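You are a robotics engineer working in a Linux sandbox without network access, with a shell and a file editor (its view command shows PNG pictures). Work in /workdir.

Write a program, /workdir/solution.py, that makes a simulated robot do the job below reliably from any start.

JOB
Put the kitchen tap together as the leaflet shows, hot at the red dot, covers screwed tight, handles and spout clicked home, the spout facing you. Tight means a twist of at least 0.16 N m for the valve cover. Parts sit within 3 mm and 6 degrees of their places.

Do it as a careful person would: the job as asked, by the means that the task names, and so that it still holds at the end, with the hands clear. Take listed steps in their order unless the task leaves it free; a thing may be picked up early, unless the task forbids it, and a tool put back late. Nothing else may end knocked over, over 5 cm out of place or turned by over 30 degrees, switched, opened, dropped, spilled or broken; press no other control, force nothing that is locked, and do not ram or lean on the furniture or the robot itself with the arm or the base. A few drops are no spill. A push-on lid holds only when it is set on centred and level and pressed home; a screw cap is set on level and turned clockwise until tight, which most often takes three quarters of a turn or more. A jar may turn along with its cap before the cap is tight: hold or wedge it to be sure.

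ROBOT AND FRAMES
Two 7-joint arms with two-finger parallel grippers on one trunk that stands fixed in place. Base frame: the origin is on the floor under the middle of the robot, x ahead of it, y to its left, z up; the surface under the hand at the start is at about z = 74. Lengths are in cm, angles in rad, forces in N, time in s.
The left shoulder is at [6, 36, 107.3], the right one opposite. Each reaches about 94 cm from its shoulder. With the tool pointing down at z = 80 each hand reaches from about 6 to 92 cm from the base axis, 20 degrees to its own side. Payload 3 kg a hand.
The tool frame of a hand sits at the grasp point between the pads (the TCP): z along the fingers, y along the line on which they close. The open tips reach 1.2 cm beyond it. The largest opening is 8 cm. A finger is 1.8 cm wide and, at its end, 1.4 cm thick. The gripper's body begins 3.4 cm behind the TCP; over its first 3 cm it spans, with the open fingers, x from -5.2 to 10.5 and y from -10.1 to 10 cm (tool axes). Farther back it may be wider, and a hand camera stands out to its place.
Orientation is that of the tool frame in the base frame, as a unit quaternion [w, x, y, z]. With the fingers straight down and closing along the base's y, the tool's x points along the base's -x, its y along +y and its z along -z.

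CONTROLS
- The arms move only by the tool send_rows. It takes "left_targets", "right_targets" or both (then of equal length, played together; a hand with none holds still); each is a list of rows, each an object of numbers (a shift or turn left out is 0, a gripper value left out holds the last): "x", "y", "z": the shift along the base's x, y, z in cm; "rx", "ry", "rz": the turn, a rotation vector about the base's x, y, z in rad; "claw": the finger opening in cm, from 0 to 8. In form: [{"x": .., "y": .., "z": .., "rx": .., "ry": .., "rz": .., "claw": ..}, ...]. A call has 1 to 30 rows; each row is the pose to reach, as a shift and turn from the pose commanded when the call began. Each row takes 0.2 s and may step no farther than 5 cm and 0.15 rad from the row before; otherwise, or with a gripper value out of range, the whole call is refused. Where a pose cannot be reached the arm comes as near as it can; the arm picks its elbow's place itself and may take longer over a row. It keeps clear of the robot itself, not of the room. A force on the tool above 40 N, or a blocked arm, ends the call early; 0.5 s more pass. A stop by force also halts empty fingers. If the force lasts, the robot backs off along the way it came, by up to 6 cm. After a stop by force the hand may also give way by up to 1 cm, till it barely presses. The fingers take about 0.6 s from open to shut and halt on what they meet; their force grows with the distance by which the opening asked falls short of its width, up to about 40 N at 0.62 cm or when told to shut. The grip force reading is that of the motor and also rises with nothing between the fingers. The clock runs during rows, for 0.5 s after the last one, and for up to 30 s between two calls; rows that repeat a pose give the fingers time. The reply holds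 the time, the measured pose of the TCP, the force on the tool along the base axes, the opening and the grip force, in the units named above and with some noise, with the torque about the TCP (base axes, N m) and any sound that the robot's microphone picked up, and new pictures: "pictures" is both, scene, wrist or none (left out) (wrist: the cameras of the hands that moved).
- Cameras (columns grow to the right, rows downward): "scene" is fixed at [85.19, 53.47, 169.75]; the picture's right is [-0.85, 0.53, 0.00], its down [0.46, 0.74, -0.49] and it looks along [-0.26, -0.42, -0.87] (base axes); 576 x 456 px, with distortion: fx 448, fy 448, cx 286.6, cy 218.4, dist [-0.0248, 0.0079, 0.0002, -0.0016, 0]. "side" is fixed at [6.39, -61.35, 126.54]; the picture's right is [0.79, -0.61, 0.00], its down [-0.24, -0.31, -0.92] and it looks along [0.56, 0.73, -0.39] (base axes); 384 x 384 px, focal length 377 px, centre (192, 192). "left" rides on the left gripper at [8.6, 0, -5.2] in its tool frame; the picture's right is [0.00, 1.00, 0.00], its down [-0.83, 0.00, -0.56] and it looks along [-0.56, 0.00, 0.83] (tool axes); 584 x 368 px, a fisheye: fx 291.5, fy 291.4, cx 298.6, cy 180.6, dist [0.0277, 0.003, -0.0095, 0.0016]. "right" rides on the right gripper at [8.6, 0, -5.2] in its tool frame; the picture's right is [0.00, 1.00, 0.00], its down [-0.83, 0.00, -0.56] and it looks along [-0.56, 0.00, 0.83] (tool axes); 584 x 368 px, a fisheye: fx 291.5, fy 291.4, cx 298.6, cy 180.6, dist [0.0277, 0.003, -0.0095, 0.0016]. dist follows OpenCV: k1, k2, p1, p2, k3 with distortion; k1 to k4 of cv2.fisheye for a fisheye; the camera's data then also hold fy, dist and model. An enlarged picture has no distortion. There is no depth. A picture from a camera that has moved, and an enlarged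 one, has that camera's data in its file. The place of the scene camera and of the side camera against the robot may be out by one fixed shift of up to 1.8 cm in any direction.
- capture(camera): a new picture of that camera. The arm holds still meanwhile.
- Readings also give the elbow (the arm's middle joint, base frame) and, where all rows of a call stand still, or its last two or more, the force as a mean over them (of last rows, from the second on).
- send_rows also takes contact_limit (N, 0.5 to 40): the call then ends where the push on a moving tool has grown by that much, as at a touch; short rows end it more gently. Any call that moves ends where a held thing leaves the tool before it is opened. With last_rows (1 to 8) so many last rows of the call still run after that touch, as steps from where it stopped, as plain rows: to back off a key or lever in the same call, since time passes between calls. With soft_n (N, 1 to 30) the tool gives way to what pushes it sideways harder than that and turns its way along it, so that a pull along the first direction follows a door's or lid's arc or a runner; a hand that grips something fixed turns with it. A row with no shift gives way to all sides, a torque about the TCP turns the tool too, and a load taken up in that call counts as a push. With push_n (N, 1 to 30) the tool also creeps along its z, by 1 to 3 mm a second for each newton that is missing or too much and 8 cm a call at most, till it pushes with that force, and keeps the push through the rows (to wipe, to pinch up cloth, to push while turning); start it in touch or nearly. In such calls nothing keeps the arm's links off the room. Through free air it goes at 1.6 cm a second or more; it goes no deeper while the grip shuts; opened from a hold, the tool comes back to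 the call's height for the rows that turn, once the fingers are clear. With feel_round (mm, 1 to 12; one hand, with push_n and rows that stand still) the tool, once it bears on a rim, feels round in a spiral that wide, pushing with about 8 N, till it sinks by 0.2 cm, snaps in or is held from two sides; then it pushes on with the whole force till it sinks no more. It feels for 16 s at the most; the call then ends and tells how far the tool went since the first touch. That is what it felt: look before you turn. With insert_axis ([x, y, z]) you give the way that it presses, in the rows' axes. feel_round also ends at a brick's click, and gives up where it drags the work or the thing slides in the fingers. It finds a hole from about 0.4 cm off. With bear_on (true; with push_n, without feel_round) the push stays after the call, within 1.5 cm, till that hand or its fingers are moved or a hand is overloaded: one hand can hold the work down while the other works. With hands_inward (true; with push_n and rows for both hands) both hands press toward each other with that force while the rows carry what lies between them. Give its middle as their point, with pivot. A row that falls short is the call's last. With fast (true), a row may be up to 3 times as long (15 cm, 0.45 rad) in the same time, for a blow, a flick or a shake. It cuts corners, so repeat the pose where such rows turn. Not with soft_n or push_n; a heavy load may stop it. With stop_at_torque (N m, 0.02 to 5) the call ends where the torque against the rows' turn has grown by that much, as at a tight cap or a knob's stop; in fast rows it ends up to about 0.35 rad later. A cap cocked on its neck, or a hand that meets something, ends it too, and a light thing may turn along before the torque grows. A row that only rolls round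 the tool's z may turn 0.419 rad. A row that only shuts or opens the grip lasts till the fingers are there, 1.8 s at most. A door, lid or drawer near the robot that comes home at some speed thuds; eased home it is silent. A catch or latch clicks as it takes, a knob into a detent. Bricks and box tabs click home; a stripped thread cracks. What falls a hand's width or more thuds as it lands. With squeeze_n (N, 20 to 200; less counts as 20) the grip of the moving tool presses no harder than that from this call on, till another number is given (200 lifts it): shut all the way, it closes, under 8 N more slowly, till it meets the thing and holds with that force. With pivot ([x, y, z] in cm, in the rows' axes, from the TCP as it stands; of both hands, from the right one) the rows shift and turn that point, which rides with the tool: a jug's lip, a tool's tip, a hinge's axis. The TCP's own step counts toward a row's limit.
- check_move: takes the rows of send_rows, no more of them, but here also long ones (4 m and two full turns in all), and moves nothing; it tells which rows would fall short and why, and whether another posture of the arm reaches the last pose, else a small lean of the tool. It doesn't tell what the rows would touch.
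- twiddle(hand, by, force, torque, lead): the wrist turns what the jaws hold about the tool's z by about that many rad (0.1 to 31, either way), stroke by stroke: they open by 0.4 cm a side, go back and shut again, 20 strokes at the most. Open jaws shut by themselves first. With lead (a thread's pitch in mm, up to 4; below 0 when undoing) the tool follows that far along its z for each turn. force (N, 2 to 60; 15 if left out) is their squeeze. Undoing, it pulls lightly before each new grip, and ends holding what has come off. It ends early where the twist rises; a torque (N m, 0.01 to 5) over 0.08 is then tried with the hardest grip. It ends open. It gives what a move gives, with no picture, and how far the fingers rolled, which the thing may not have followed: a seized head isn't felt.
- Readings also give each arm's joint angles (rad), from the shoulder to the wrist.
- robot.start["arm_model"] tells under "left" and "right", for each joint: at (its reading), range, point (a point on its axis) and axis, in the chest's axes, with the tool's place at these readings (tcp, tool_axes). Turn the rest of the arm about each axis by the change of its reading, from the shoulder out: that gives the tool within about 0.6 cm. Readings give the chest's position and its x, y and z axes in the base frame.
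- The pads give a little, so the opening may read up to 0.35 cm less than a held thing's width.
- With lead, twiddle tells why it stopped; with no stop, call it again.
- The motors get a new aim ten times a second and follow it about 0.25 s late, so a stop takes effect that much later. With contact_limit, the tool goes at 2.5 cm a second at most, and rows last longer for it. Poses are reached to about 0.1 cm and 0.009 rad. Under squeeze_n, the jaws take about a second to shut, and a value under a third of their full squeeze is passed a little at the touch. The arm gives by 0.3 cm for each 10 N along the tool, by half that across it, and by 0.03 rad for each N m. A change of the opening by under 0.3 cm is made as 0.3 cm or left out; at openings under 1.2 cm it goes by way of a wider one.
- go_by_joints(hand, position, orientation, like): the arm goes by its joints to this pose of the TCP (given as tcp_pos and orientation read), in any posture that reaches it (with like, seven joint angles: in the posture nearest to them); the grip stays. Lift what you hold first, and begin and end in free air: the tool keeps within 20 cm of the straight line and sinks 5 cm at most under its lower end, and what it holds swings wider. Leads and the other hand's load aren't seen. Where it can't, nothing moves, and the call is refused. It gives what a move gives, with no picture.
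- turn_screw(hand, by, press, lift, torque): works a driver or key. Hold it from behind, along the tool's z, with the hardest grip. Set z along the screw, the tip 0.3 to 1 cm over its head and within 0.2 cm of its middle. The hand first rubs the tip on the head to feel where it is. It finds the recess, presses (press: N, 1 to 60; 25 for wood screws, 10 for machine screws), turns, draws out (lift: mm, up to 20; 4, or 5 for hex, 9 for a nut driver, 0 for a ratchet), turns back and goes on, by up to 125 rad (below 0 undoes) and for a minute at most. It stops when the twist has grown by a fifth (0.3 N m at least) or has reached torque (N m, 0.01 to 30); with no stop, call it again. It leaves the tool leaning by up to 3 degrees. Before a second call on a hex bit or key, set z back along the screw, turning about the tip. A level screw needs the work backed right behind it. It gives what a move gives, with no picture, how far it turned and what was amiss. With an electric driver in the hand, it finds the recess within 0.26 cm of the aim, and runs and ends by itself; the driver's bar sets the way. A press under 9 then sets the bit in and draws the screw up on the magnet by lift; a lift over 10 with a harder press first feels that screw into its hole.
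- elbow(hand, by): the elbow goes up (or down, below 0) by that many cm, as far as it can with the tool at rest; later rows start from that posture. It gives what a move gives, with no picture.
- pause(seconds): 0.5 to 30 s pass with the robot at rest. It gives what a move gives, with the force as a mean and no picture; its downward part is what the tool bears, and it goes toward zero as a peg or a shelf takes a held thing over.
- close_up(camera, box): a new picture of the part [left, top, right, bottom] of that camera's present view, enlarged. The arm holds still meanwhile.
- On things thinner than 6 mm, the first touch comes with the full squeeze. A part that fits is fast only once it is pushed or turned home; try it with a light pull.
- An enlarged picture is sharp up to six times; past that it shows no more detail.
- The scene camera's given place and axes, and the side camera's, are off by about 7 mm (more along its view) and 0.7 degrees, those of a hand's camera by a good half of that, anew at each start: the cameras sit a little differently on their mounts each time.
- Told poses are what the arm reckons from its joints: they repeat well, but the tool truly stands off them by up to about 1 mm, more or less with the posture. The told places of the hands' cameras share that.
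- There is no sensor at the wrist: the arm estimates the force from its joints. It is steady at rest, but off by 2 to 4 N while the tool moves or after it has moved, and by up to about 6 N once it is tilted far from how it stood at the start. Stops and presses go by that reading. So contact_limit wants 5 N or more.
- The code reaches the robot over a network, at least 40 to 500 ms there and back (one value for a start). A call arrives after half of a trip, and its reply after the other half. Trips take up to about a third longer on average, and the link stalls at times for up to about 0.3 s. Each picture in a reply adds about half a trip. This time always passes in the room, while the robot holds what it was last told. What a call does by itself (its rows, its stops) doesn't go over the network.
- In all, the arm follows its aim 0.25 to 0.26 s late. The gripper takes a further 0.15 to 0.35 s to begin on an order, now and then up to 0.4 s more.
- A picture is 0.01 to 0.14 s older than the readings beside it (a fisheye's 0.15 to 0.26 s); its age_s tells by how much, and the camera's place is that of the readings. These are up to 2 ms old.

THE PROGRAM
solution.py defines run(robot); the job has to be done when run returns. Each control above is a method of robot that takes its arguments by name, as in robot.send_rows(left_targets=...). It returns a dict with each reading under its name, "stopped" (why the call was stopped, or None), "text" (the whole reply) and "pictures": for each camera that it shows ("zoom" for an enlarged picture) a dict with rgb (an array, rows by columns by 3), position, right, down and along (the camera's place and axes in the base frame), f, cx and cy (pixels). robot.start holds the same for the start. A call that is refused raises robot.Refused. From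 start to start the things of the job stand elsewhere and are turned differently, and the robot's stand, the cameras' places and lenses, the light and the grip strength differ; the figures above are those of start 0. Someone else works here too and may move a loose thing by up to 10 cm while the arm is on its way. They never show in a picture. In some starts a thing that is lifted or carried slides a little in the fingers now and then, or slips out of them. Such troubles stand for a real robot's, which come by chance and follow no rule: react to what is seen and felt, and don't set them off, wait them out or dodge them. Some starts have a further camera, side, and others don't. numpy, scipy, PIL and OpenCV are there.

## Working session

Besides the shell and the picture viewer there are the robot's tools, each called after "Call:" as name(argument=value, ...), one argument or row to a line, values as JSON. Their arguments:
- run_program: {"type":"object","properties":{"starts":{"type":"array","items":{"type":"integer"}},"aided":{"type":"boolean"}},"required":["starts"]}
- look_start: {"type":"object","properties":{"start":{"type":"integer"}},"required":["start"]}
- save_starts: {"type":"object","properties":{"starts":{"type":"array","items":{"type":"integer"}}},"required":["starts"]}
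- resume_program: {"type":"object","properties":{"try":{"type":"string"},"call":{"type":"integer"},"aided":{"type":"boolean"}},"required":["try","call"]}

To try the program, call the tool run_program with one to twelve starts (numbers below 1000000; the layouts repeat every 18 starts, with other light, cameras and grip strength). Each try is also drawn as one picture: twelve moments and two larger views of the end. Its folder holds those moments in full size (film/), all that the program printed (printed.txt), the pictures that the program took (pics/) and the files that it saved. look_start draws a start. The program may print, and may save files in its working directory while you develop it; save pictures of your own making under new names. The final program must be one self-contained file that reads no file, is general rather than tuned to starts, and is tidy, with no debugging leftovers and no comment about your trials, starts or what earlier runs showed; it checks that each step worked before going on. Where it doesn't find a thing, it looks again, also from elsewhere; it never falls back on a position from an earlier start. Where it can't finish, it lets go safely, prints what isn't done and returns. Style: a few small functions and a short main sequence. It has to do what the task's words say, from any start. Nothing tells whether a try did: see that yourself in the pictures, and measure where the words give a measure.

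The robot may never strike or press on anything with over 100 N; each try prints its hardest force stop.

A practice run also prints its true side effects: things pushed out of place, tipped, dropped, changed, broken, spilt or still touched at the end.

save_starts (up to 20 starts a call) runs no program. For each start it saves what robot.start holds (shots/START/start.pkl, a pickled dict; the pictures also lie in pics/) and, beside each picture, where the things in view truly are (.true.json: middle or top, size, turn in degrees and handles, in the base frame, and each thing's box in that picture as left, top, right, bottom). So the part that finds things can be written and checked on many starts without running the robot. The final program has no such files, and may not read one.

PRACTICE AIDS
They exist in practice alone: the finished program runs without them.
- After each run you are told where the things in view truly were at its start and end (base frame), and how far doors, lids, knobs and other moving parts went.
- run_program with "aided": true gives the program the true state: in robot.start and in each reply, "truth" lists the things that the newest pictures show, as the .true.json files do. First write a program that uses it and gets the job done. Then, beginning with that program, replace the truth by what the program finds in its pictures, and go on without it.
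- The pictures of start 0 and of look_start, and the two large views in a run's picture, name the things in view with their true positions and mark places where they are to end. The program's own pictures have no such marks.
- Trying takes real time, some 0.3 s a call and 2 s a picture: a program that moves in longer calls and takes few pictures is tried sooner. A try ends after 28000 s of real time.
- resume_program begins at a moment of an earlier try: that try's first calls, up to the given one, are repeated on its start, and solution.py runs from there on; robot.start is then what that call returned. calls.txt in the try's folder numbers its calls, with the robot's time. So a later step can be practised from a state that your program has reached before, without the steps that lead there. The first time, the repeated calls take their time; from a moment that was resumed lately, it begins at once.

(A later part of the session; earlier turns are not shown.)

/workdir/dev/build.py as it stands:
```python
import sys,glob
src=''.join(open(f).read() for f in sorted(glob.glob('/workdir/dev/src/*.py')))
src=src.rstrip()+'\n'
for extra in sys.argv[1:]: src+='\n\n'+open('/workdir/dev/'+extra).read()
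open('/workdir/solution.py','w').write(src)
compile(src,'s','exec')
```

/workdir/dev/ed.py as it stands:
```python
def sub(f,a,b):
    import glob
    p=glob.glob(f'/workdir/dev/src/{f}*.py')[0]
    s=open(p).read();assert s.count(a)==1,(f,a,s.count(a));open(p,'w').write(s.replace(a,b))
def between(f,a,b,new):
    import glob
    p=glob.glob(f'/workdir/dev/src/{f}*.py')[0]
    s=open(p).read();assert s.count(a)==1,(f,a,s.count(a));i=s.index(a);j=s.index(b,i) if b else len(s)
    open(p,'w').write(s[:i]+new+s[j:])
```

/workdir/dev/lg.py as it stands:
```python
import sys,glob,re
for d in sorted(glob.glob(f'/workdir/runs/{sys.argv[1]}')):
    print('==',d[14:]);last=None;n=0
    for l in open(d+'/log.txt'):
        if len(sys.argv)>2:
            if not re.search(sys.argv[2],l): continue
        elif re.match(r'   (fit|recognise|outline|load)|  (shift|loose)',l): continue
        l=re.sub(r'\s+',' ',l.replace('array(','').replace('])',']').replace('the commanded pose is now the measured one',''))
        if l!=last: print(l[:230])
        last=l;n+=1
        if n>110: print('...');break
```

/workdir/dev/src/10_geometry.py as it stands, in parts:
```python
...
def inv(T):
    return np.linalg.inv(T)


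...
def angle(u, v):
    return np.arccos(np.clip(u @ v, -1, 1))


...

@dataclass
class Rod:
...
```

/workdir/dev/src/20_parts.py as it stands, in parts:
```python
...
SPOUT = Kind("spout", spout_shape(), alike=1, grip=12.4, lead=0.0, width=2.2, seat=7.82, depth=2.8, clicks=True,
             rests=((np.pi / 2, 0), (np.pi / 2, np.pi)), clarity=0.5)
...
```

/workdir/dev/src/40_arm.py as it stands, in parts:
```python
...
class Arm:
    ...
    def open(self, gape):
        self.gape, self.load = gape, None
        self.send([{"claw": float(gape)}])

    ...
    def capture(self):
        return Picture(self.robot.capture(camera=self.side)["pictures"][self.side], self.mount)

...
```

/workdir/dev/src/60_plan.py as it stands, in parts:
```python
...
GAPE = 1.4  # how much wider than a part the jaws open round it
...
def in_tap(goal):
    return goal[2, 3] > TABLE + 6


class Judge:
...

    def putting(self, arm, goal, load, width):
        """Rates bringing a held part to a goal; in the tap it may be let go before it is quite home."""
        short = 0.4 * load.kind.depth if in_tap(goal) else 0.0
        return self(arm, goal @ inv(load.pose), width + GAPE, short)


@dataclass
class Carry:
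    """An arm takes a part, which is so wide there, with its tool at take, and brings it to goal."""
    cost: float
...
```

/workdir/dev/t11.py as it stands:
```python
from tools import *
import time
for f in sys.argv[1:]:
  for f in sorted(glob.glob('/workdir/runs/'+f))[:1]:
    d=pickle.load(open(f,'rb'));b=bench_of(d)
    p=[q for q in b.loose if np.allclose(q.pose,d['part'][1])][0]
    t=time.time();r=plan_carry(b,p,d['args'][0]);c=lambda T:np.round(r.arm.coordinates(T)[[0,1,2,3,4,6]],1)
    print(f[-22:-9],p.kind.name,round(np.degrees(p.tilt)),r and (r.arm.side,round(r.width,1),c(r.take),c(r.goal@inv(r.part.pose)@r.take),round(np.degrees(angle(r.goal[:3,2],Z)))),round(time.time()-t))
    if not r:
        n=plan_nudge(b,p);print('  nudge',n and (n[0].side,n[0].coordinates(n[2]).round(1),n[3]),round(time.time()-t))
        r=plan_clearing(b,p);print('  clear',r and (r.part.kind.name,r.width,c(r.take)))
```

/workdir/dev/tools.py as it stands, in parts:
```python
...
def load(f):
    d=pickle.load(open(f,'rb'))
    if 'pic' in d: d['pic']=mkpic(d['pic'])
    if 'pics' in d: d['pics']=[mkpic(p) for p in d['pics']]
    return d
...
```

Call:
run_program(
  starts=[8,5,14,0],
  aided=true,
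)

```text
start 8: the program ran to its end; ended at 1114 s after 391 calls; force stops 0; side effects: none; picture: runs/020_start8/film.png
truly, at the start (base frame, cm): hot tap valve middle [46.2, 27.8, 77.0], turned -15.0 degrees; cold tap valve middle [54.3, -3.3, 77.0], turned 62.0 degrees; spout bush middle [42.9, -7.9, 75.4], turned -141.0 degrees; valve cover middle [78.8, 18.7, 75.3], turned -74.0 degrees; hot tap handle middle [52.8, -19.6, 75.6], turned 133.0 degrees; valve cover middle [68.0, 42.3, 75.3], turned -90.0 degrees; cold tap handle middle [56.2, -31.3, 75.6], turned 94.0 degrees; tap spout middle [73.5, -27.5, 75.2], turned -133.0 degrees
truly, at the end (base frame, cm): hot tap valve middle [64.5, 6.6, 85.5], turned -27.0 degrees; cold tap valve middle [64.5, -8.5, 85.5], turned -30.0 degrees; spout bush middle [64.5, -1.0, 83.3], turned -99.0 degrees; valve cover middle [64.5, -8.5, 85.1], turned -121.0 degrees; hot tap handle middle [64.5, 6.6, 88.6], turned -178.0 degrees; valve cover middle [64.5, 6.5, 85.1], turned -124.0 degrees; cold tap handle middle [64.5, -8.5, 88.6], turned -90.0 degrees; tap spout middle [58.5, -1.1, 91.9], turned -89.0 degrees
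Trying again: practice drop of handle.
Trying again: practice drop of handle.
Trying again: practice drop of bush.
Trying again: practice drop of spout.
The tap is together.

start 5: the program ran to its end; ended at 1036 s after 436 calls; force stops 0; side effects: none; picture: runs/020_start5/film.png
truly, at the start (base frame, cm): hot tap valve middle [64.0, 13.6, 77.0], turned -170.0 degrees; cold tap valve middle [64.3, 2.6, 77.0], turned 85.0 degrees; spout bush middle [57.7, -10.9, 75.4], turned -105.0 degrees; valve cover middle [91.4, 26.7, 75.3], turned -160.0 degrees; hot tap handle middle [59.5, -19.7, 75.6], turned -93.0 degrees; valve cover middle [68.4, 35.2, 75.3], turned 111.0 degrees; cold tap handle middle [63.1, -29.9, 75.6], turned 43.0 degrees; tap spout middle [79.9, -31.5, 75.2], turned -129.0 degrees
truly, at the end (base frame, cm): hot tap valve middle [74.5, 6.5, 85.5], turned 150.0 degrees; cold tap valve middle [74.5, -8.5, 85.5], turned 153.0 degrees; spout bush middle [74.5, -1.0, 83.3], turned 45.0 degrees; valve cover middle [74.5, -8.5, 85.1], turned 150.0 degrees; hot tap handle middle [74.5, 6.5, 88.6], turned 0.0 degrees; valve cover middle [74.5, 6.5, 85.1], turned 95.0 degrees; cold tap handle middle [74.5, -8.5, 88.6], turned -92.0 degrees; tap spout middle [68.5, -1.0, 91.9], turned -90.0 degrees
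Trying again: the handle is not where it was.
Trying again: practice drop of handle.
Trying again: practice drop of handle.
Trying again: practice drop of bush.
Trying again: practice drop of spout.
The tap is together.

start 14: the program ran to its end; ended at 1103 s after 515 calls; force stops 0; side effects: none; picture: runs/020_start14/film.png
truly, at the start (base frame, cm): hot tap valve middle [71.1, -2.7, 77.0], turned 150.0 degrees; cold tap valve middle [76.6, 8.2, 77.0], turned 118.0 degrees; spout bush middle [50.1, -3.2, 75.4], turned 33.0 degrees; valve cover middle [78.3, 20.9, 75.3], turned 137.0 degrees; hot tap handle middle [48.6, -18.4, 75.6], turned 114.0 degrees; valve cover middle [68.4, 25.7, 75.3], turned 69.0 degrees; cold tap handle middle [42.8, -30.5, 75.6], turned 19.0 degrees; tap spout middle [72.5, -35.3, 75.2], turned -150.0 degrees
truly, at the end (base frame, cm): hot tap valve middle [64.5, 1.5, 85.5], turned -152.0 degrees; cold tap valve middle [64.5, -13.4, 85.5], turned 91.0 degrees; spout bush middle [64.5, -5.9, 83.2], turned 133.0 degrees; valve cover middle [64.5, -13.5, 85.1], turned 125.0 degrees; hot tap handle middle [64.5, 1.5, 88.6], turned 179.0 degrees; valve cover middle [64.5, 1.5, 85.1], turned 46.0 degrees; cold tap handle middle [64.5, -13.4, 88.6], turned 180.0 degrees; tap spout middle [58.5, -6.0, 91.9], turned -90.0 degrees
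Trying again: the valve slipped out of the fingers.
Trying again: the cover slipped out of the fingers.
Trying again: the cover is not where it was.
Trying again: the cover slipped out of the fingers.
Trying again: practice drop of handle.
Trying again: the handle slipped out of the fingers.
Trying again: practice drop of handle.
Trying again: practice drop of bush.
Trying again: the bush has slid too far in the jaws.
Trying again: the bush has slid too far in the jaws.
Trying again: practice drop of spout.
The tap is together.

start 0: the program ran to its end; ended at 912 s after 396 calls; force stops 0; side effects: none; picture: runs/020_start0/film.png
truly, at the start (base frame, cm): hot tap valve middle [79.9, 9.4, 77.0], turned 50.0 degrees; cold tap valve middle [52.1, 29.0, 77.0], turned -117.0 degrees; spout bush middle [57.3, 22.6, 75.4], turned -11.0 degrees; valve cover middle [71.6, 47.5, 75.3], turned -61.0 degrees; hot tap handle middle [45.9, 3.0, 75.6], turned 135.0 degrees; valve cover middle [54.7, 43.4, 75.3], turned -149.0 degrees; cold tap handle middle [50.8, -12.5, 75.6], turned -40.0 degrees; tap spout middle [69.8, -16.6, 75.2], turned -122.0 degrees
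truly, at the end (base frame, cm): hot tap valve middle [64.6, 21.5, 85.5], turned 29.0 degrees; cold tap valve middle [64.5, 6.5, 85.5], turned -150.0 degrees; spout bush middle [64.6, 14.0, 83.3], turned 158.0 degrees; valve cover middle [64.5, 21.5, 85.1], turned -81.0 degrees; hot tap handle middle [64.6, 21.5, 88.6], turned -180.0 degrees; valve cover middle [64.5, 6.5, 85.1], turned 174.0 degrees; cold tap handle middle [64.5, 6.5, 88.6], turned 90.0 degrees; tap spout middle [58.5, 14.0, 91.9], turned -90.0 degrees
Trying again: practice drop of handle.
Trying again: practice drop of handle.
Trying again: practice drop of bush.
Trying again: the bush has slid too far in the jaws.
Trying again: practice drop of spout.
The tap is together.
```

```bash
cd /workdir/dev; python3 lg.py '020_start14' 'PLAN|Trying|LOAD|NUDGE|SURVEY|STOP' | cut -c1-175 | grep -v twiddle; python3 lg.py '020_start0' | cut -c1-175 | grep -A22 "PLAN.*bush" | head -36
```

```text
== 020_start14
SURVEY 0 
PLAN #73 valve hot [71.1 -2.7 74. 0. ] ('right', 0.8, [71.1, -2.7, 79.7, 0. , 0.1, -0. ], [42. , 15. , 79.7, -0.1, -0. , 1.8], 0) cpu 1.8 
PLAN #93 valve hot [41.9 15. 74. 0. ] ('right', 2.2, [41.9, 15. , 77.5, 0. , -0. , 1.3], [64.5, 1.5, 86. , 0. , -0. , 1.6], 0) cpu 1.4 
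 # 102 send_ro 165.2 STOP the held thing left the tool; the commanded pose is now the 
Trying again: the valve slipped out of the fingers. 
PLAN #109 valve hot [41. 14.8 74. 0. ] ('left', 2.2, [41. , 14.8, 77.5, -0. , -0. , -0.9], [64.5, 1.5, 86. , -0. , 0. , -1.6], 0) cpu 2.0 
PLAN #129 valve cold [76.6 8.2 74. 0. ] ('left', 2.2, [76.6, 8.3, 77.5, -0.1, -0. , -1.1], [ 64.5, -13.4, 86. , -0.1, 0. , -1.6], 0) cpu 0.6 
PLAN #150 cover [68.4 25.8 74. 0. ] ('left', 3.8, [68.4, 25.8, 76. , -0. , -0. , -0.9], [64.5, 1.5, 85.8, -0. , -0. , -1.3], 0) cpu 1.6 
PLAN #181 cover [78.3 20.9 74. 0. ] ('left', 3.8, [78.2, 20.9, 76. , -0. , -0.1, -0.1], [ 64.5, -13.5, 85.8, -0.1, 0. , -1.6], 0) cpu 1.6 
 # 190 send_ro 400.2 STOP the held thing left the tool; the commanded pose is now the 
Trying again: the cover slipped out of the fingers. 
PLAN #196 cover [79. 20.5 74. 0. ] ('left', 3.8, [79. , 20.6, 76. , -0. , -0.1, -0.4], [ 64.5, -13.5, 85.8, -0.1, 0. , -1.6], 0) cpu 1.0 
Trying again: the cover is not where it was. 
PLAN #208 cover [71.3 22.6 74. 0. ] ('left', 3.8, [71.3, 22.6, 76. , -0.1, -0.1, -0.9], [ 64.5, -13.5, 85.8, -0.1, 0. , -1.6], 0) cpu 1.8 
 # 217 send_ro 434.3 STOP the held thing left the tool; the commanded pose is now the 
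Trying again: the cover slipped out of the fingers. 
PLAN #223 cover [71.4 22.5 74. 0. ] ('left', 3.8, [71.3, 22.5, 76. , -0.1, -0. , -1.3], [ 64.5, -13.5, 85.8, -0.1, 0. , -1.6], 0) cpu 2.2 
 LOAD True 3.78 [ 0.01 -0.09 -0.08] [-0. 0. 0.04] true-fit ([-0.12, 0.05, 0.02], 0, 1) 
PLAN #255 handle hot [ 48.4 -18.3 74. 0. ] ('right', 2.7, [ 48.4, -18.3, 76.4, 0. , -0. , 1.2], [64.5, 1.5, 89.4, 0. , -0. , 0.8], 0) cpu 0.4 
Trying again: practice drop of handle. 
PLAN #272 handle hot [ 39.2 -10.2 74.9 61. ] ('right', 2.7, [37.1, -9.8, 76.2, -0.1, -0.5, 3. ], [64.5, 1.5, 89.4, 0.4, -0.4, 0.8], 0) cpu 0.3 
 LOAD True 2.96 [0.05 0.02 0.02] [-0. 0. 0.] true-fit ([-0.1 , 0. , -0.08], 4, 0) 
PLAN #294 handle cold [ 42.8 -30.5 74. 0. ] ('right', 2.7, [ 42.8, -30.5, 76.4, 0. , -0. , 1.1], [ 64.5, -13.5, 89.4, 0. , -0. , 0.8], 0) cpu 0.6 
 # 303 send_ro 667.5 STOP the held thing left the tool; the commanded pose is now the 
Trying again: the handle slipped out of the fingers. 
PLAN #313 handle [ 50.2 -36.7 77.2 180. ] ('right', 2.2, [ 50.4, -36.7, 76.8, -0.1, 0.5, 3.3], [41.4, 16. , 77.2, -0.8, -0.5, 2.1], 95) cpu 2.1 
Trying again: practice drop of handle. 
PLAN #332 handle cold [ 47.4 -28.4 74.9 61. ] ('left', 2.7, [ 45.4, -28.8, 76.2, 0.1, -0.5, -3. ], [ 64.4, -13.4, 89.4, -0.4, -0.4, -0.8], 0) cpu 0.2 
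 LOAD True 2.98 [ 0.09 -0.05 -0.12] [-0.01 -0.06 0.01] true-fit ([-0.07, -0. , 0.03], 2, 3) 
PLAN #356 bush [50. -3.2 74. 0. ] ('right', 3.3, [50. , -3.2, 77.1, 0. , -0. , 1.4], [64.5, -6. , 84.9, 0. , -0. , 0.8], 0) cpu 4.1 
Trying again: practice drop of bush. 
PLAN #373 bush [ 52.2 3.4 76.9 180. ] ('right', 2.7, [52.2, 3.3, 76.4, 0.5, -0.1, 1.4], [41.8, 0.9, 76.6, -0.9, -0.2, 1.8], 95) cpu 11.9 
PLAN #393 bush [41.7 2. 75.3 80.2] ('left', 3.3, [42. , -0.5, 76.4, 0.2, 0. , -1.5], [63.9, -6. , 84.5, -0. , -1.2, -0. ], 0) cpu 1.0 
Trying again: the bush has slid too far in the jaws. 
PLAN #416 bush [42. 1.2 75.3 80.2] ('left', 3.3, [42. , -1.3, 76.4, 0.2, 0. , -1.6], [63.9, -6. , 84.5, -0. , -1.2, -0. ], 0) cpu 1.0 
Trying again: the bush has slid too far in the jaws. 
PLAN #440 bush [42.1 1.3 75.3 80.2] ('right', 3.3, [42.1, -1.2, 76.4, 0.2, -0. , 1.6], [63.9, -6. , 84.5, -0. , -1.2, 3.1], 0) cpu 0.8 
PLAN #471 spout [ 70.9 -23.2 75.2 90. ] ('right', 2.2, [ 66. , -34.6, 75.6, 0.4, -0.2, 1.2], [64.5, -6.3, 94.2, 1.1, -0. , -1.6], 0) cpu 0.1 
Trying again: practice drop of spout. 
PLAN #488 spout [ 70. -24.8 75.2 90. ] ('right', 2.2, [ 66.1, -36.6, 75.6, 0.7, -0.2, -1.9], [64.5, -6.4, 94.2, 0.9, -0. , 1.6], 0) cpu 0.2 
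 LOAD True 2.17 [-0.13 0.03 0.14] [-0.01 0.02 0.01] true-fit ([ 0.01, -0.09, -0.16], 1, 1) 
PLAN #276 bush [57.4 22.6 74. 0. ] ('left', 3.3, [57.2, 22.6, 77.1, -0. , -0.2, -0.1], [42. , 0.1, 77.1, -0.2, 0. , -1.6], 0) cpu 2.7 
Trying again: practice drop of bush. 
 # 293 check_m None left hand would fall short: row 6 (row 6: joint 5, 7 at its end (1 is at the shoulder); short by 1.1 cm and 0.017 rad; another posture of th 
PLAN #295 bush [42.6 21.4 75.3 80.2] ('right', 3.3, [45. , 20.5, 76.4, 0.1, 0.2, 2.8], [63.9, 14. , 84.5, -0. , -1.2, 3.1], 0) cpu 1.9 
Trying again: the bush has slid too far in the jaws. 
 push 6 left -0.05 off [0.02 0.01] F [1.3, 0.3, 1.4] True 
PLAN #320 bush [42.4 1.4 75.3 80.2] ('left', 3.3, [42.5, -1.1, 76.4, 0.2, 0. , -1.5], [63.9, 14. , 84.5, -0. , -1.2, -0. ], 0) cpu 0.9 
 push 8 left 1.89 off [ 0.01 -0.03] F [-1.9, -0.4, 1.5] False 
 # 337 send_ro 792.5 left hand out of reach, approached as far as the arm can: row 2 (row 2 the left tool went since the first touch: [0.0, -0.01, -0.73] 
 seen bush False (1.04, 1) 
 touch press_home left [64.5 14. 85.9 -0. -0. 0. -0.9] 
 push 7 left 0.97 off [-0.01 0.02] F [1.1, -0.2, 0.8] True 
 push 30 left 0.0 off [-0.01 -0.03] F [-0.2, 0.4, 3.7] True 
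 seen bush True (0.08, 4) 
PLAN #352 spout [63. -6.6 75.2 90. ] ('right', 2.2, [ 63.8, -19. , 75.6, 0.7, 0. , -1.5], [64.5, 13.6, 94.2, 0.9, -0. , 1.6], 0) cpu 0.1 
Trying again: practice drop of spout. 
PLAN #369 spout [ 63.4 -12. 75.2 90. ] ('right', 2.2, [ 65.3, -24.3, 75.6, 0.7, 0.1, -1.4], [64.5, 13.6, 94.2, 0.9, -0. , 1.6], 0) cpu 0.1 
 LOAD True 2.16 [-0.14 -0.06 0. ] [-0. 0.02 -0. ] true-fit ([-0.05, -0.06, -0.18], 1, 1) 
 push 8 left 0.14 off [-0.02 -0. ] F [2.6, -1.1, 1.2] True 
 # 390 send_ro 895.5 heard: snap 
 push 30 left 0.01 off [-0.09 0.06] F [0.2, -0.9, 1.8] True 
 seen spout True (-0.19, -1) 
The tap is together. 
cpu 73 
```

```bash
cd /workdir/dev; python3 - <<'E'
from ed import *
between('60','    def putting(','@dataclass','''    def putting(self, arm, goal, load, width):
        """Rates bringing a held part to a goal; in the tap it may be let go before it is quite home."""
        T = goal @ inv(load.pose)
        if load.kind is not SPOUT and angle(T[:3, 2], -Z) > 1.08:
            return np.inf
        return self(arm, T, width + GAPE, 0.4 * load.kind.depth * in_tap(goal))


''')
E
python3 t11.py '020_start0/0[4-9]*_plan.pkl' >/dev/null; for f in $(grep -l . ../runs/020_start14/*_plan.pkl | tail -7 | head -5); do python3 t11.py ${f#../runs/}; done; python3 build.py dbg.py
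cat > ok.py <<'E'
import sys,re,glob
# quick tally from logs
for d in sorted(glob.glob(f'/workdir/runs/{sys.argv[1]}')):
    t=open(d+'/log.txt').read()
    print(d[14:],'OK' if 'The tap is together' in t else 'FAIL',[m for m in re.findall(r'Trying again: the (.*)\.',t)])
E
```

```text
0_start14/106 bush 0 ('right', 3.3, array([50. , -3.2, 77.1,  0. , -0. ,  1.4]), array([64.5, -6. , 84.9,  0. , -0. ,  0.8]), 0) 3
0_start14/110 bush 180 ('right', 2.7, array([52.2,  3.3, 76.4,  0.5, -0.1,  1.4]), array([41.8,  0.9, 76.6, -0.9, -0.2,  1.8]), 95) 3
0_start14/116 bush 80 ('left', 3.3, array([42.1, -0.8, 76.2,  0.9,  0.1, -1.5]), array([41.9,  0.3, 77. , -0.5, -0.1, -1.3]), 0) 1
0_start14/124 bush 80 ('left', 3.3, array([42. , -1.7, 76.2,  0.9,  0. , -1.6]), array([41.9,  0.3, 77. , -0.5, -0.1, -1.3]), 0) 1
0_start14/132 bush 80 ('left', 3.3, array([42.1, -1.6, 76.2,  0.9, -0. , -1.6]), array([41.9,  0.3, 77. , -0.5, -0.1, -1.3]), 0) 1
```

Call:
run_program(
  starts=[18,19,20,21,22,23,24,25,26,32,35,31],
)

```text
start 18: the program ran to its end; ended at 873 s after 331 calls; force stops 0; side effects: none; picture: runs/021_start18/film.png
truly, at the start (base frame, cm): hot tap valve middle [79.9, 9.4, 77.0], turned 50.0 degrees; cold tap valve middle [52.0, 29.0, 77.0], turned -117.0 degrees; spout bush middle [57.3, 22.6, 75.4], turned -11.0 degrees; valve cover middle [71.6, 47.5, 75.3], turned -61.0 degrees; hot tap handle middle [45.9, 3.0, 75.6], turned 135.0 degrees; valve cover middle [54.7, 43.4, 75.3], turned -149.0 degrees; cold tap handle middle [50.8, -12.5, 75.6], turned -40.0 degrees; tap spout middle [69.8, -16.6, 75.2], turned -122.0 degrees
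truly, at the end (base frame, cm): hot tap valve middle [64.5, 21.6, 85.5], turned 32.0 degrees; cold tap valve middle [64.5, 6.6, 85.5], turned -150.0 degrees; spout bush middle [64.5, 14.0, 83.3], turned -57.0 degrees; valve cover middle [64.5, 21.5, 85.1], turned -85.0 degrees; hot tap handle middle [64.5, 21.6, 88.6], turned -179.0 degrees; valve cover middle [64.5, 6.5, 85.1], turned -179.0 degrees; cold tap handle middle [64.5, 6.6, 88.6], turned 0.0 degrees; tap spout middle [58.5, 14.1, 91.9], turned -90.0 degrees
Trying again: the handle is not where it was.
The tap is together.

start 19: the program ran to its end; ended at 760 s after 285 calls; force stops 0; side effects: none; picture: runs/021_start19/film.png
truly, at the start (base frame, cm): hot tap valve middle [73.8, 22.3, 77.0], turned -110.0 degrees; cold tap valve middle [51.4, 28.0, 77.0], turned -1.0 degrees; spout bush middle [81.5, 7.4, 75.4], turned 56.0 degrees; valve cover middle [84.8, 21.4, 75.3], turned -34.0 degrees; hot tap handle middle [54.6, -28.9, 75.6], turned 47.0 degrees; valve cover middle [69.1, 27.9, 75.3], turned -12.0 degrees; cold tap handle middle [53.0, -41.9, 75.6], turned 65.0 degrees; tap spout middle [75.2, -31.8, 75.2], turned -126.0 degrees
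truly, at the end (base frame, cm): hot tap valve middle [69.5, 1.6, 85.5], turned -152.0 degrees; cold tap valve middle [69.6, -13.5, 85.5], turned 29.0 degrees; spout bush middle [69.6, -6.0, 83.3], turned 32.0 degrees; valve cover middle [69.5, -13.5, 85.1], turned -60.0 degrees; hot tap handle middle [69.5, 1.6, 88.6], turned 1.0 degrees; valve cover middle [69.5, 1.5, 85.1], turned -36.0 degrees; cold tap handle middle [69.6, -13.5, 88.6], turned 90.0 degrees; tap spout middle [63.5, -6.0, 91.9], turned -90.0 degrees
The tap is together.

start 20: the program ran to its end; ended at 813 s after 297 calls; force stops 0; side effects: none; picture: runs/021_start20/film.png
truly, at the start (base frame, cm): hot tap valve middle [64.7, 27.8, 77.0], turned 25.0 degrees; cold tap valve middle [78.5, 32.6, 77.0], turned 9.0 degrees; spout bush middle [53.2, -3.2, 75.4], turned -38.0 degrees; valve cover middle [70.9, 29.8, 75.3], turned -96.0 degrees; hot tap handle middle [51.0, -13.8, 75.6], turned 95.0 degrees; valve cover middle [57.6, 38.2, 75.3], turned 79.0 degrees; cold tap handle middle [46.8, -24.9, 75.6], turned 66.0 degrees; tap spout middle [72.8, -31.3, 75.2], turned -125.0 degrees
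truly, at the end (base frame, cm): hot tap valve middle [64.5, 6.5, 85.5], turned -29.0 degrees; cold tap valve middle [64.5, -8.5, 85.5], turned -29.0 degrees; spout bush middle [64.5, -1.0, 83.3], turned -46.0 degrees; valve cover middle [64.5, -8.5, 85.1], turned -120.0 degrees; hot tap handle middle [64.5, 6.5, 88.6], turned 90.0 degrees; valve cover middle [64.5, 6.5, 85.1], turned 43.0 degrees; cold tap handle middle [64.5, -8.5, 88.6], turned 88.0 degrees; tap spout middle [58.5, -1.0, 91.9], turned -90.0 degrees
The tap is together.

start 21: the program ran to its end; ended at 723 s after 296 calls; force stops 0; side effects: none; picture: runs/021_start21/film.png
truly, at the start (base frame, cm): hot tap valve middle [54.3, 22.9, 77.0], turned -173.0 degrees; cold tap valve middle [85.6, 39.5, 77.0], turned -60.0 degrees; spout bush middle [76.8, 1.1, 75.4], turned 126.0 degrees; valve cover middle [66.8, 37.0, 75.3], turned 18.0 degrees; hot tap handle middle [58.1, -15.2, 75.6], turned 84.0 degrees; valve cover middle [52.8, 32.0, 75.3], turned -119.0 degrees; cold tap handle middle [41.5, -7.8, 75.6], turned -30.0 degrees; tap spout middle [77.1, -25.2, 75.2], turned -118.0 degrees; tap leaflet middle [93.0, 14.5, 87.3], turned -86.0 degrees
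truly, at the end (base frame, cm): hot tap valve middle [64.6, 11.5, 85.5], turned 150.0 degrees; cold tap valve middle [64.5, -3.5, 85.5], turned -90.0 degrees; spout bush middle [64.5, 4.1, 83.2], turned 120.0 degrees; valve cover middle [64.5, 11.5, 85.1], turned -5.0 degrees; hot tap handle middle [64.6, 11.5, 88.6], turned 90.0 degrees; valve cover middle [64.5, -3.5, 85.1], turned -143.0 degrees; cold tap handle middle [64.5, -3.5, 88.6], turned -90.0 degrees; tap spout middle [58.5, 4.0, 91.9], turned -90.0 degrees
The tap is together.

start 22: the program ran to its end; ended at 853 s after 351 calls; force stops 0; side effects: none; picture: runs/021_start22/film.png
truly, at the start (base frame, cm): hot tap valve middle [86.1, -15.3, 77.0], turned 139.0 degrees; cold tap valve middle [84.6, -4.3, 77.0], turned 180.0 degrees; spout bush middle [55.5, -6.2, 75.4], turned -160.0 degrees; valve cover middle [81.1, 25.4, 75.3], turned 35.0 degrees; hot tap handle middle [56.1, -19.7, 75.6], turned -100.0 degrees; valve cover middle [71.6, 23.6, 75.3], turned 119.0 degrees; cold tap handle middle [51.0, -38.0, 75.6], turned 77.0 degrees; tap spout middle [84.3, -33.0, 75.2], turned -126.0 degrees
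truly, at the end (base frame, cm): hot tap valve middle [74.4, 1.5, 85.5], turned 149.0 degrees; cold tap valve middle [74.5, -13.5, 85.5], turned 89.0 degrees; spout bush middle [74.4, -5.9, 83.3], turned -180.0 degrees; valve cover middle [74.5, 1.5, 85.1], turned 14.0 degrees; hot tap handle middle [74.4, 1.5, 88.6], turned -91.0 degrees; valve cover middle [74.5, -13.5, 85.1], turned 128.0 degrees; cold tap handle middle [74.5, -13.5, 88.6], turned 90.0 degrees; tap spout middle [68.5, -6.1, 91.9], turned -89.0 degrees
Trying again: the handle slipped out of the fingers.
The tap is together.

start 23: the program ran to its end; ended at 751 s after 300 calls; force stops 0; side effects: none; picture: runs/021_start23/film.png
truly, at the start (base frame, cm): hot tap valve middle [63.9, 13.6, 77.0], turned -170.0 degrees; cold tap valve middle [64.3, 2.7, 77.0], turned 86.0 degrees; spout bush middle [57.7, -10.9, 75.4], turned -105.0 degrees; valve cover middle [91.4, 26.7, 75.3], turned -160.0 degrees; hot tap handle middle [59.5, -19.7, 75.6], turned -93.0 degrees; valve cover middle [68.4, 35.3, 75.3], turned 111.0 degrees; cold tap handle middle [63.1, -29.9, 75.6], turned 43.0 degrees; tap spout middle [79.9, -31.5, 75.2], turned -129.0 degrees
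truly, at the end (base frame, cm): hot tap valve middle [74.5, 6.5, 85.5], turned 150.0 degrees; cold tap valve middle [74.5, -8.5, 85.5], turned 150.0 degrees; spout bush middle [74.6, -0.9, 83.3], turned -126.0 degrees; valve cover middle [74.5, -8.5, 85.1], turned 153.0 degrees; hot tap handle middle [74.5, 6.5, 88.6], turned -90.0 degrees; valve cover middle [74.5, 6.5, 85.1], turned 88.0 degrees; cold tap handle middle [74.5, -8.5, 88.6], turned 1.0 degrees; tap spout middle [68.5, -1.0, 91.9], turned -90.0 degrees
Trying again: the cover is not where it was.
The tap is together.

start 24: the program ran to its end; ended at 765 s after 280 calls; force stops 0; side effects: none; picture: runs/021_start24/film.png
truly, at the start (base frame, cm): hot tap valve middle [80.2, 18.2, 77.0], turned 54.0 degrees; cold tap valve middle [49.8, 30.3, 77.0], turned 89.0 degrees; spout bush middle [64.5, 27.3, 75.4], turned 70.0 degrees; valve cover middle [78.4, 32.1, 75.3], turned -23.0 degrees; hot tap handle middle [59.8, -15.8, 75.6], turned 75.0 degrees; valve cover middle [63.1, 39.5, 75.3], turned -31.0 degrees; cold tap handle middle [71.1, -23.2, 75.6], turned -177.0 degrees; tap spout middle [83.5, -23.6, 75.2], turned -129.0 degrees
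truly, at the end (base frame, cm): cold tap valve middle [74.5, -3.5, 85.5], turned 89.0 degrees; spout bush middle [74.5, 4.0, 83.3], turned 80.0 degrees; valve cover middle [74.5, -3.5, 85.1], turned 6.0 degrees; hot tap handle middle [74.5, 11.6, 88.6], turned 90.0 degrees; valve cover middle [74.5, 11.5, 85.1], turned -97.0 degrees; cold tap handle middle [74.5, -3.5, 88.6], turned -180.0 degrees; tap spout middle [68.5, 4.0, 91.9], turned -90.0 degrees
The tap is together.

start 25: the program ran to its end; ended at 991 s after 424 calls; force stops 0; side effects: none; picture: runs/021_start25/film.png
truly, at the start (base frame, cm): hot tap valve middle [59.7, 15.3, 77.0], turned -42.0 degrees; cold tap valve middle [80.7, 10.1, 77.0], turned 34.0 degrees; spout bush middle [71.4, 49.4, 75.4], turned -3.0 degrees; valve cover middle [92.6, 31.3, 75.3], turned 84.0 degrees; hot tap handle middle [46.9, 0.2, 75.6], turned 57.0 degrees; valve cover middle [81.9, 38.2, 75.3], turned -119.0 degrees; cold tap handle middle [55.5, -19.7, 75.6], turned -18.0 degrees; tap spout middle [76.5, -23.1, 75.2], turned -130.0 degrees
truly, at the end (base frame, cm): hot tap valve middle [69.5, 16.5, 85.5], turned -151.0 degrees; cold tap valve middle [69.4, 1.6, 85.5], turned 90.0 degrees; spout bush middle [69.6, 9.0, 83.3], turned 90.0 degrees; valve cover middle [69.5, 1.5, 85.1], turned 30.0 degrees; hot tap handle middle [69.5, 16.5, 88.6], turned -3.0 degrees; valve cover middle [69.5, 16.5, 85.1], turned -134.0 degrees; cold tap handle middle [69.4, 1.6, 88.6], turned -1.0 degrees; tap spout middle [63.5, 9.0, 91.9], turned -90.0 degrees
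Trying again: the handle slipped out of the fingers.
Trying again: the bush slipped out of the fingers.
Trying again: the left arm met something.
Trying again: the left arm met something.
Trying again: the spout does not sit well in the jaws.
The tap is together.

start 26: the program ran to its end; ended at 675 s after 276 calls; force stops 0; side effects: none; picture: runs/021_start26/film.png
truly, at the start (base frame, cm): hot tap valve middle [46.2, 27.8, 77.0], turned -15.0 degrees; cold tap valve middle [54.3, -3.3, 77.0], turned 62.0 degrees; spout bush middle [42.9, -7.9, 75.4], turned -141.0 degrees; valve cover middle [78.8, 18.7, 75.3], turned -74.0 degrees; hot tap handle middle [52.8, -19.6, 75.6], turned 133.0 degrees; valve cover middle [68.0, 42.3, 75.3], turned -90.0 degrees; cold tap handle middle [56.2, -31.3, 75.6], turned 94.0 degrees; tap spout middle [73.5, -27.5, 75.2], turned -133.0 degrees
truly, at the end (base frame, cm): hot tap valve middle [64.5, 6.6, 85.5], turned -30.0 degrees; cold tap valve middle [64.5, -8.5, 85.5], turned -28.0 degrees; spout bush middle [64.6, -1.0, 83.3], turned -86.0 degrees; valve cover middle [64.5, -8.5, 85.1], turned -121.0 degrees; hot tap handle middle [64.5, 6.6, 88.6], turned -179.0 degrees; valve cover middle [64.5, 6.5, 85.1], turned -127.0 degrees; cold tap handle middle [64.5, -8.5, 88.6], turned 90.0 degrees; tap spout middle [58.5, -1.0, 91.9], turned -89.0 degrees
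The tap is together.

start 32: the program ran to its end; ended at 281 s after 172 calls; force stops 0; side effects: none; picture: runs/021_start32/film.png
truly, at the start (base frame, cm): hot tap valve middle [71.1, -2.7, 77.0], turned 150.0 degrees; cold tap valve middle [76.6, 8.2, 77.0], turned 118.0 degrees; spout bush middle [50.1, -3.2, 75.4], turned 33.0 degrees; valve cover middle [78.3, 20.9, 75.3], turned 137.0 degrees; hot tap handle middle [48.6, -18.4, 75.6], turned 114.0 degrees; valve cover middle [68.4, 25.7, 75.3], turned 69.0 degrees; cold tap handle middle [42.8, -30.5, 75.6], turned 19.0 degrees; tap spout middle [72.5, -35.3, 75.2], turned -150.0 degrees
truly, at the end (base frame, cm): hot tap valve middle [71.1, -2.7, 77.0], turned 150.0 degrees; cold tap valve middle [76.6, 8.2, 77.0], turned 118.0 degrees; spout bush middle [50.1, -3.2, 75.4], turned 33.0 degrees; valve cover middle [78.3, 20.9, 75.3], turned 137.0 degrees; hot tap handle middle [48.6, -18.4, 75.6], turned 114.0 degrees; valve cover middle [68.4, 25.7, 75.3], turned 69.0 degrees; cold tap handle middle [42.8, -30.5, 75.6], turned 19.0 degrees; tap spout middle [72.5, -35.3, 75.2], turned -150.0 degrees
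Trying again: the valve is not where it was.
Trying again: the valve is not where it was.
Trying again: the valve is not where it was.
Trying again: the valve is not where it was.
Trying again: the valve is not where it was.
Trying again: the valve is not where it was.
Trying again: the valve is not where it was.
Trying again: the valve is not where it was.
Stopped: a step failed again and again. Not done: hot valve, cold valve, hot cover, cold cover, hot handle, cold handle, middle bush, middle spout

start 35: the program ran to its end; ended at 815 s after 334 calls; force stops 0; side effects: none; picture: runs/021_start35/film.png
truly, at the start (base frame, cm): hot tap valve middle [47.1, 10.4, 77.0], turned -33.0 degrees; cold tap valve middle [59.9, -5.7, 77.0], turned 82.0 degrees; spout bush middle [79.1, 29.2, 75.4], turned 159.0 degrees; valve cover middle [71.5, 28.0, 75.3], turned -123.0 degrees; hot tap handle middle [61.8, -21.2, 75.6], turned 22.0 degrees; valve cover middle [72.5, 35.1, 75.3], turned 1.0 degrees; cold tap handle middle [56.1, -33.2, 75.6], turned -163.0 degrees; tap spout middle [77.7, -31.5, 75.2], turned -129.0 degrees
truly, at the end (base frame, cm): hot tap valve middle [69.5, 6.5, 85.5], turned -28.0 degrees; cold tap valve middle [69.5, -8.5, 85.5], turned -91.0 degrees; spout bush middle [69.6, -1.0, 83.3], turned 152.0 degrees; valve cover middle [69.5, -8.5, 85.1], turned -125.0 degrees; hot tap handle middle [69.5, 6.5, 88.6], turned 0.0 degrees; valve cover middle [69.5, 6.5, 85.1], turned -20.0 degrees; cold tap handle middle [69.5, -8.5, 88.6], turned -90.0 degrees; tap spout middle [63.5, -1.0, 91.9], turned -90.0 degrees
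Trying again: the valve slipped out of the fingers.
Trying again: the handle slipped out of the fingers.
The tap is together.

start 31: the program ran to its end; ended at 831 s after 307 calls; force stops 0; side effects: none; picture: runs/021_start31/film.png
truly, at the start (base frame, cm): hot tap valve middle [47.2, 22.3, 77.0], turned -173.0 degrees; cold tap valve middle [78.5, 26.3, 77.0], turned 89.0 degrees; spout bush middle [55.1, 9.6, 75.4], turned -127.0 degrees; valve cover middle [73.3, 48.7, 75.3], turned -20.0 degrees; hot tap handle middle [50.3, 1.9, 75.6], turned -2.0 degrees; valve cover middle [60.0, 45.5, 75.3], turned -100.0 degrees; cold tap handle middle [54.7, -11.1, 75.6], turned -99.0 degrees; tap spout middle [70.8, -16.1, 75.2], turned -119.0 degrees
truly, at the end (base frame, cm): hot tap valve middle [64.5, 21.5, 85.5], turned -150.0 degrees; cold tap valve middle [64.5, 6.5, 85.5], turned -31.0 degrees; spout bush middle [64.6, 14.0, 83.3], turned -147.0 degrees; valve cover middle [64.5, 21.5, 85.1], turned -47.0 degrees; hot tap handle middle [64.5, 21.5, 88.6], turned 0.0 degrees; valve cover middle [64.5, 6.5, 85.1], turned -136.0 degrees; cold tap handle middle [64.5, 6.5, 88.6], turned -90.0 degrees; tap spout middle [58.5, 14.0, 91.9], turned -90.0 degrees
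Trying again: the bush is not where it was.
The tap is together.
```

```bash
cd /workdir/dev; grep -vE "outline|loose" ../runs/021_start32/log.txt | cut -c1-130 | sed -n 10,32p; python3 lg.py '021_start25' | cut -c1-175 | sed -n 26,80p
```

```text
   recognise 9 1.08 spout  [ 71.26 -23.63  75.25  90.   156.74] cpu 0.9
   recognise 10 1.09 handle cold [ 42.84 -30.55  74.     0.    21.7 ] cpu 1.8
PLAN #73 valve hot [71.3 -2.8 74.   0. ] ('right', 2.6, array([71.4, -2.8, 77.5,  0. ,  0.1,  3.1]), array([64.5,  1.5, 86. ,  0.1
   recognise 13 0.12 handle  [70.92 -0.4  74.    0.   38.25] cpu 1.7
   fit 14 check_place valve 0.85 [71.16 -2.65 74.    0.   60.21]
Trying again: the valve is not where it was.
   recognise 15 0.78 valve hot [71.2  -2.61 74.    0.   60.16] cpu 2.2
PLAN #86 valve hot [71.2 -2.6 74.   0. ] ('right', 2.6, array([71.3, -2.6, 77.5, -0. ,  0.1,  3.1]), array([64.5,  1.5, 86. ,  0.1
   recognise 17 0.11 cover  [69.82 -0.36 75.87 90.   95.77] cpu 1.8
   fit 18 check_place valve 0.86 [71.19 -2.67 74.    0.   60.38]
Trying again: the valve is not where it was.
   recognise 19 0.77 valve hot [71.18 -2.62 74.    0.    0.42] cpu 2.1
PLAN #99 valve hot [71.2 -2.6 74.   0. ] ('right', 2.6, array([71.3, -2.6, 77.5, -0. ,  0.1,  3.1]), array([64.5,  1.5, 86. ,  0.1
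   recognise 21 0.11 cover  [69.79 -0.37 75.87 90.   97.77] cpu 2.0
   fit 22 check_place valve 0.88 [71.17 -2.66 74.    0.    0.03]
Trying again: the valve is not where it was.
   recognise 23 0.77 valve hot [71.18 -2.61 74.    0.    0.23] cpu 2.4
PLAN #112 valve hot [71.2 -2.6 74.   0. ] ('right', 2.6, array([71.3, -2.6, 77.5, -0. ,  0.1,  3.1]), array([64.5,  1.5, 86. ,  0.
   recognise 25 0.09 bush  [69.44  0.02 75.33 80.21 87.89] cpu 2.0
   fit 26 check_place valve 0.87 [71.17 -2.67 74.    0.   -0.02]
Trying again: the valve is not where it was.
   recognise 27 0.79 valve hot [71.16 -2.62 74.    0.   60.18] cpu 1.6
PLAN #125 valve hot [71.2 -2.6 74.   0. ] ('right', 2.6, array([71.2, -2.6, 77.5, -0. ,  0.1,  3.1]), array([64.5,  1.5, 86. ,  0.
 # 192 twiddle 494.1 fingers rolled: 18.675 
 # 193 twiddle 516.5 fingers rolled: 0.035 STOP the twist at the wrist rose to the torque asked for 
 seen cover True (0.01, 0) 
PLAN #198 handle hot [46.9 0.2 74. 0. ] ('left', 2.7, [46.9, 0.2, 76.4, -0. , -0. , -1.4], [69.5, 16.5, 89.4, -0. , -0. , -0.8], 0) cpu 0.5 
 # 207 send_ro 536.6 STOP the held thing left the tool; the commanded pose is now the 
Trying again: the handle slipped out of the fingers. 
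PLAN #214 handle hot [49.8 0.2 74.9 61. ] ('right', 2.7, [49.9, 2.3, 76.2, -0.5, 0. , 1.6], [69.4, 16.4, 89.4, 0.4, -0.4, 0.8], 0) cpu 0.1 
 push 8 left 0.22 off [-0.02 -0.01] F [-1.1, -0.2, 0.5] True 
 # 230 send_ro 584.5 heard: snap 
 push 30 left -0.01 off [-0.13 -0.09] F [-3.7, 0.2, 2.3] False 
 seen handle True (0.02, 0) 
PLAN #238 handle cold [ 55.6 -19.8 74. 0. ] ('left', 2.7, [ 55.6, -19.7, 76.4, -0. , -0. , -1.1], [69.5, 1.5, 89.4, -0. , -0. , -0.8], 0) cpu 0.7 
 push 8 left 0.08 off [ 0.02 -0.03] F [-0.6, 0.9, -0.3] True 
 # 255 send_ro 636.5 heard: snap 
 push 30 left -0.1 off [ 0.01 -0.02] F [1.5, 0.4, -1.2] False 
 seen handle True (-0.1, -2) 
PLAN #261 bush [71.4 49.4 74. 0. ] ('left', 3.3, [71.4, 49.4, 77.1, -0. , -0. , -0.6], [69.5, 9. , 84.9, -0. , -0. , -0.8], 0) cpu 1.9 
 # 271 send_ro 663.6 heard: thud STOP the held thing left the tool; the commanded pose is now the 
Trying again: the bush slipped out of the fingers. 
PLAN #277 bush [ 75.7 43.5 76.9 180. ] ('left', 3.3, [75.8, 43. , 75.6, 0.9, 0.1, -1.4], [48. , 0.1, 76.9, -0.6, -0.2, -1.3], 95) cpu 3.3 
 # 282 send_ro 682.9 STOP the arm was blocked (forearm on something outside); the comm 
Trying again: the left arm met something. 
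PLAN #287 bush [ 75.7 43.4 76.9 180. ] ('left', 3.3, [75.8, 42.9, 75.6, 0.9, 0.1, -1.4], [48. , 0.1, 76.9, -0.6, -0.2, -1.3], 95) cpu 3.6 
 # 292 send_ro 699.9 STOP the arm was blocked (forearm on something outside); the comm 
Trying again: the left arm met something. 
PLAN #297 bush [ 75.7 43.4 76.9 180. ] ('left', 2.7, [75.7, 43.3, 76.4, 0.4, 0.1, 1.7], [47.8, -0.9, 76.6, 1. , -0.3, -1.8], 95) cpu 2.7 
 LOAD True 2.58 [ 0.07 -0.07 -0.09] [-0. -0. 0.01] true-fit None 
 push 6 left -0.22 off [-0.05 0.04] F [-0.8, 2.4, -4.4] False 
PLAN #318 bush [47.5 -2.3 75.3 80.2] ('right', 3.3, [48.2, 0.6, 76.2, -0.9, 0.2, 1.3], [47.9, -0.3, 77. , 0.5, -0.1, 1.3], 0) cpu 1.7 
 push 6 left 0.01 off [ 0.01 -0.01] F [-1.0, 1.3, 4.7] False 
PLAN #338 bush [48. 0. 74. 0.] ('left', 3.3, [48. , 0. , 77.1, -0. , -0. , -1.5], [69.5, 9. , 84.9, -0. , -0. , -0.8], 0) cpu 3.0 
 push 8 left 1.93 off [ 0.06 -0.06] F [0.8, 0.2, -0.4] True 
 # 354 send_ro 844.2 the left tool went since the first touch: [0.2, -0.1, -1.15] hardest press of base, trunk or arm so far: 45 N STOP it sank and bears again, or is held fro
 seen bush False (0.26, 2) 
 touch press_home left [69.5 9. 85.9 -0. -0. 0. -0.9] 
 push 7 left 0.06 off [-0.03 -0.07] F [0.2, 0.1, 0.7] False 
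 push 30 left -0.01 off [0.06 0.09] F [-1.4, 0.6, 2.7] True 
 seen bush True (0.09, 4) 
PLAN #369 spout [ 71.1 -12.4 75.2 90. ] ('right', 2.2, [ 70.4, -24.8, 75.6, 0.7, -0. , -1.6], [69.5, 8.6, 94.2, 0.9, 0. , 1.6], 0) cpu 0.1 
Trying again: the spout does not sit well in the jaws. 
 push 6 left -0.16 off [-0.04 -0.05] F [-0.9, 1.3, -2.9] False 
PLAN #397 spout [ 42.7 -29.6 75.2 90. ] ('right', 2.2, [ 48.2, -18.5, 75.6, -0.6, 0.3, 1.1], [69.5, 8.6, 94.2, 0.9, 0. , 1.6], 0) cpu 0.1 
 LOAD True 2.16 [0.03 0.06 0.53] [0.03 0.04 0.02] true-fit None 
 push 8 left 0.26 off [-0.05 0.08] F [-2.8, 2.1, 0.2] True 
 # 418 send_ro 974.2 heard: snap 
 push 30 left 0.08 off [-0.17 0.06] F [-3.7, 1.4, 0.0] True 
 seen spout True (-0.06, 0) 
The tap is together. 
cpu 93 
```

```bash
cd /workdir; cat > solution.py <<'E'
import pickle
def run(robot):
    print(robot.start['text'])
    pickle.dump(robot.start.get('arm_model'),open('model.pkl','wb'))
    robot.capture(camera='scene')
    try: robot.capture(camera='side')
    except Exception as e: print(e)
E
python3 - <<'E'
import pickle
d=pickle.load(open('/workdir/shots/0/start.pkl','rb'))
for k,v in d['arm_model']['left'].items(): print(k,v)
E
```

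```text
at [0.10891, -0.25883, 0.14626, 2.1944, 0.03962, 1.20393, 0.23597]
range [[-2.86234, 2.86234], [-1.72788, 1.72788], [-2.86234, 2.86234], [0.10472, 3.03687], [-2.86234, 2.86234], [-0.57596, 3.12414], [-3.64774, 2.07694]]
point [[6.0, 36.0, 0.0], [6.0, 36.0, 0.0], [-2.04, 36.88, 30.55], [5.68, 34.83, 32.64], [43.32, 25.44, 26.54], [43.32, 25.44, 26.54], [51.87, 23.38, 15.84]]
axis [[0.0, 0.0, -1.0], [0.1087, 0.9941, 0.0], [0.2544, -0.0278, -0.9667], [0.2475, 0.9682, 0.0373], [-0.9075, 0.2182, 0.3591], [0.2339, 0.9723, 0.0003], [0.0003, -0.0003, 1.0]]
slides [False, False, False, False, False, False, False]
tcp [51.87, 23.39, 5.84]
tool_axes [[-1.0, 0.0002, 0.0003], [0.0002, 1.0, 0.0003], [-0.0003, 0.0003, -1.0]]
```

Call:
resume_program(
  try="021_start25",
  call=282,
)

```text
start 25: the program ran to its end; ended at 683 s after 2 calls; force stops 0; side effects: tap head hot is still touched; picture: runs/022_start25/film.png
truly, at the start (base frame, cm): hot tap valve middle [59.7, 15.3, 77.0], turned -42.0 degrees; cold tap valve middle [80.7, 10.1, 77.0], turned 34.0 degrees; spout bush middle [71.4, 49.4, 75.4], turned -3.0 degrees; valve cover middle [92.6, 31.3, 75.3], turned 84.0 degrees; hot tap handle middle [46.9, 0.2, 75.6], turned 57.0 degrees; valve cover middle [81.9, 38.2, 75.3], turned -119.0 degrees; cold tap handle middle [55.5, -19.7, 75.6], turned -18.0 degrees; tap spout middle [76.5, -23.1, 75.2], turned -130.0 degrees
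truly, at the end (base frame, cm): 
time_s: 682.9
left_tcp_pos: [77.07, 37.93, 81.44]
left_orientation: [-0.309, 0.589, 0.694, 0.276]
left_ft_force: [-1.5, 4.1, -4.1]
left_torque: [-0.14, 0.07, -0.1]
left_opening: 4.68
left_grasp_force: 0.1
left_joint angles: [0.216, 1.04, -0.084, 1.196, -0.763, 1.314, -0.883]
left_elbow: [36.8, 29.9, 116.18]
right_tcp_pos: [36.05, -55.96, 107.94]
right_orientation: [-0.002, -0.002, 1.0, -0.004]
right_ft_force: [-1.3, 1.1, -0.3]
right_torque: [0.02, -0.13, -0.06]
right_opening: 4.11
right_grasp_force: 0.0
right_joint angles: [-0.637, -0.595, 0.049, 2.62, 0.023, 1.115, -0.609]
right_elbow: [-2.51, -29.19, 138.09]
left joints allow a turn about the tool's z of: [2.793, -3.491]
the left forearm leant on something, up to 45 N
chest position: [-0.01, -0.0, 107.31]
chest axes: [[1.0, 0.0, 0.0001], [0.0, 1.0, 0.0], [-0.0001, 0.0, 1.0]]
hardest press of base, trunk or arm so far: 45 N
stops so far: 1
stopped in row 6 (left hand): the arm was blocked (forearm on something outside); the commanded pose is now the measured one
```

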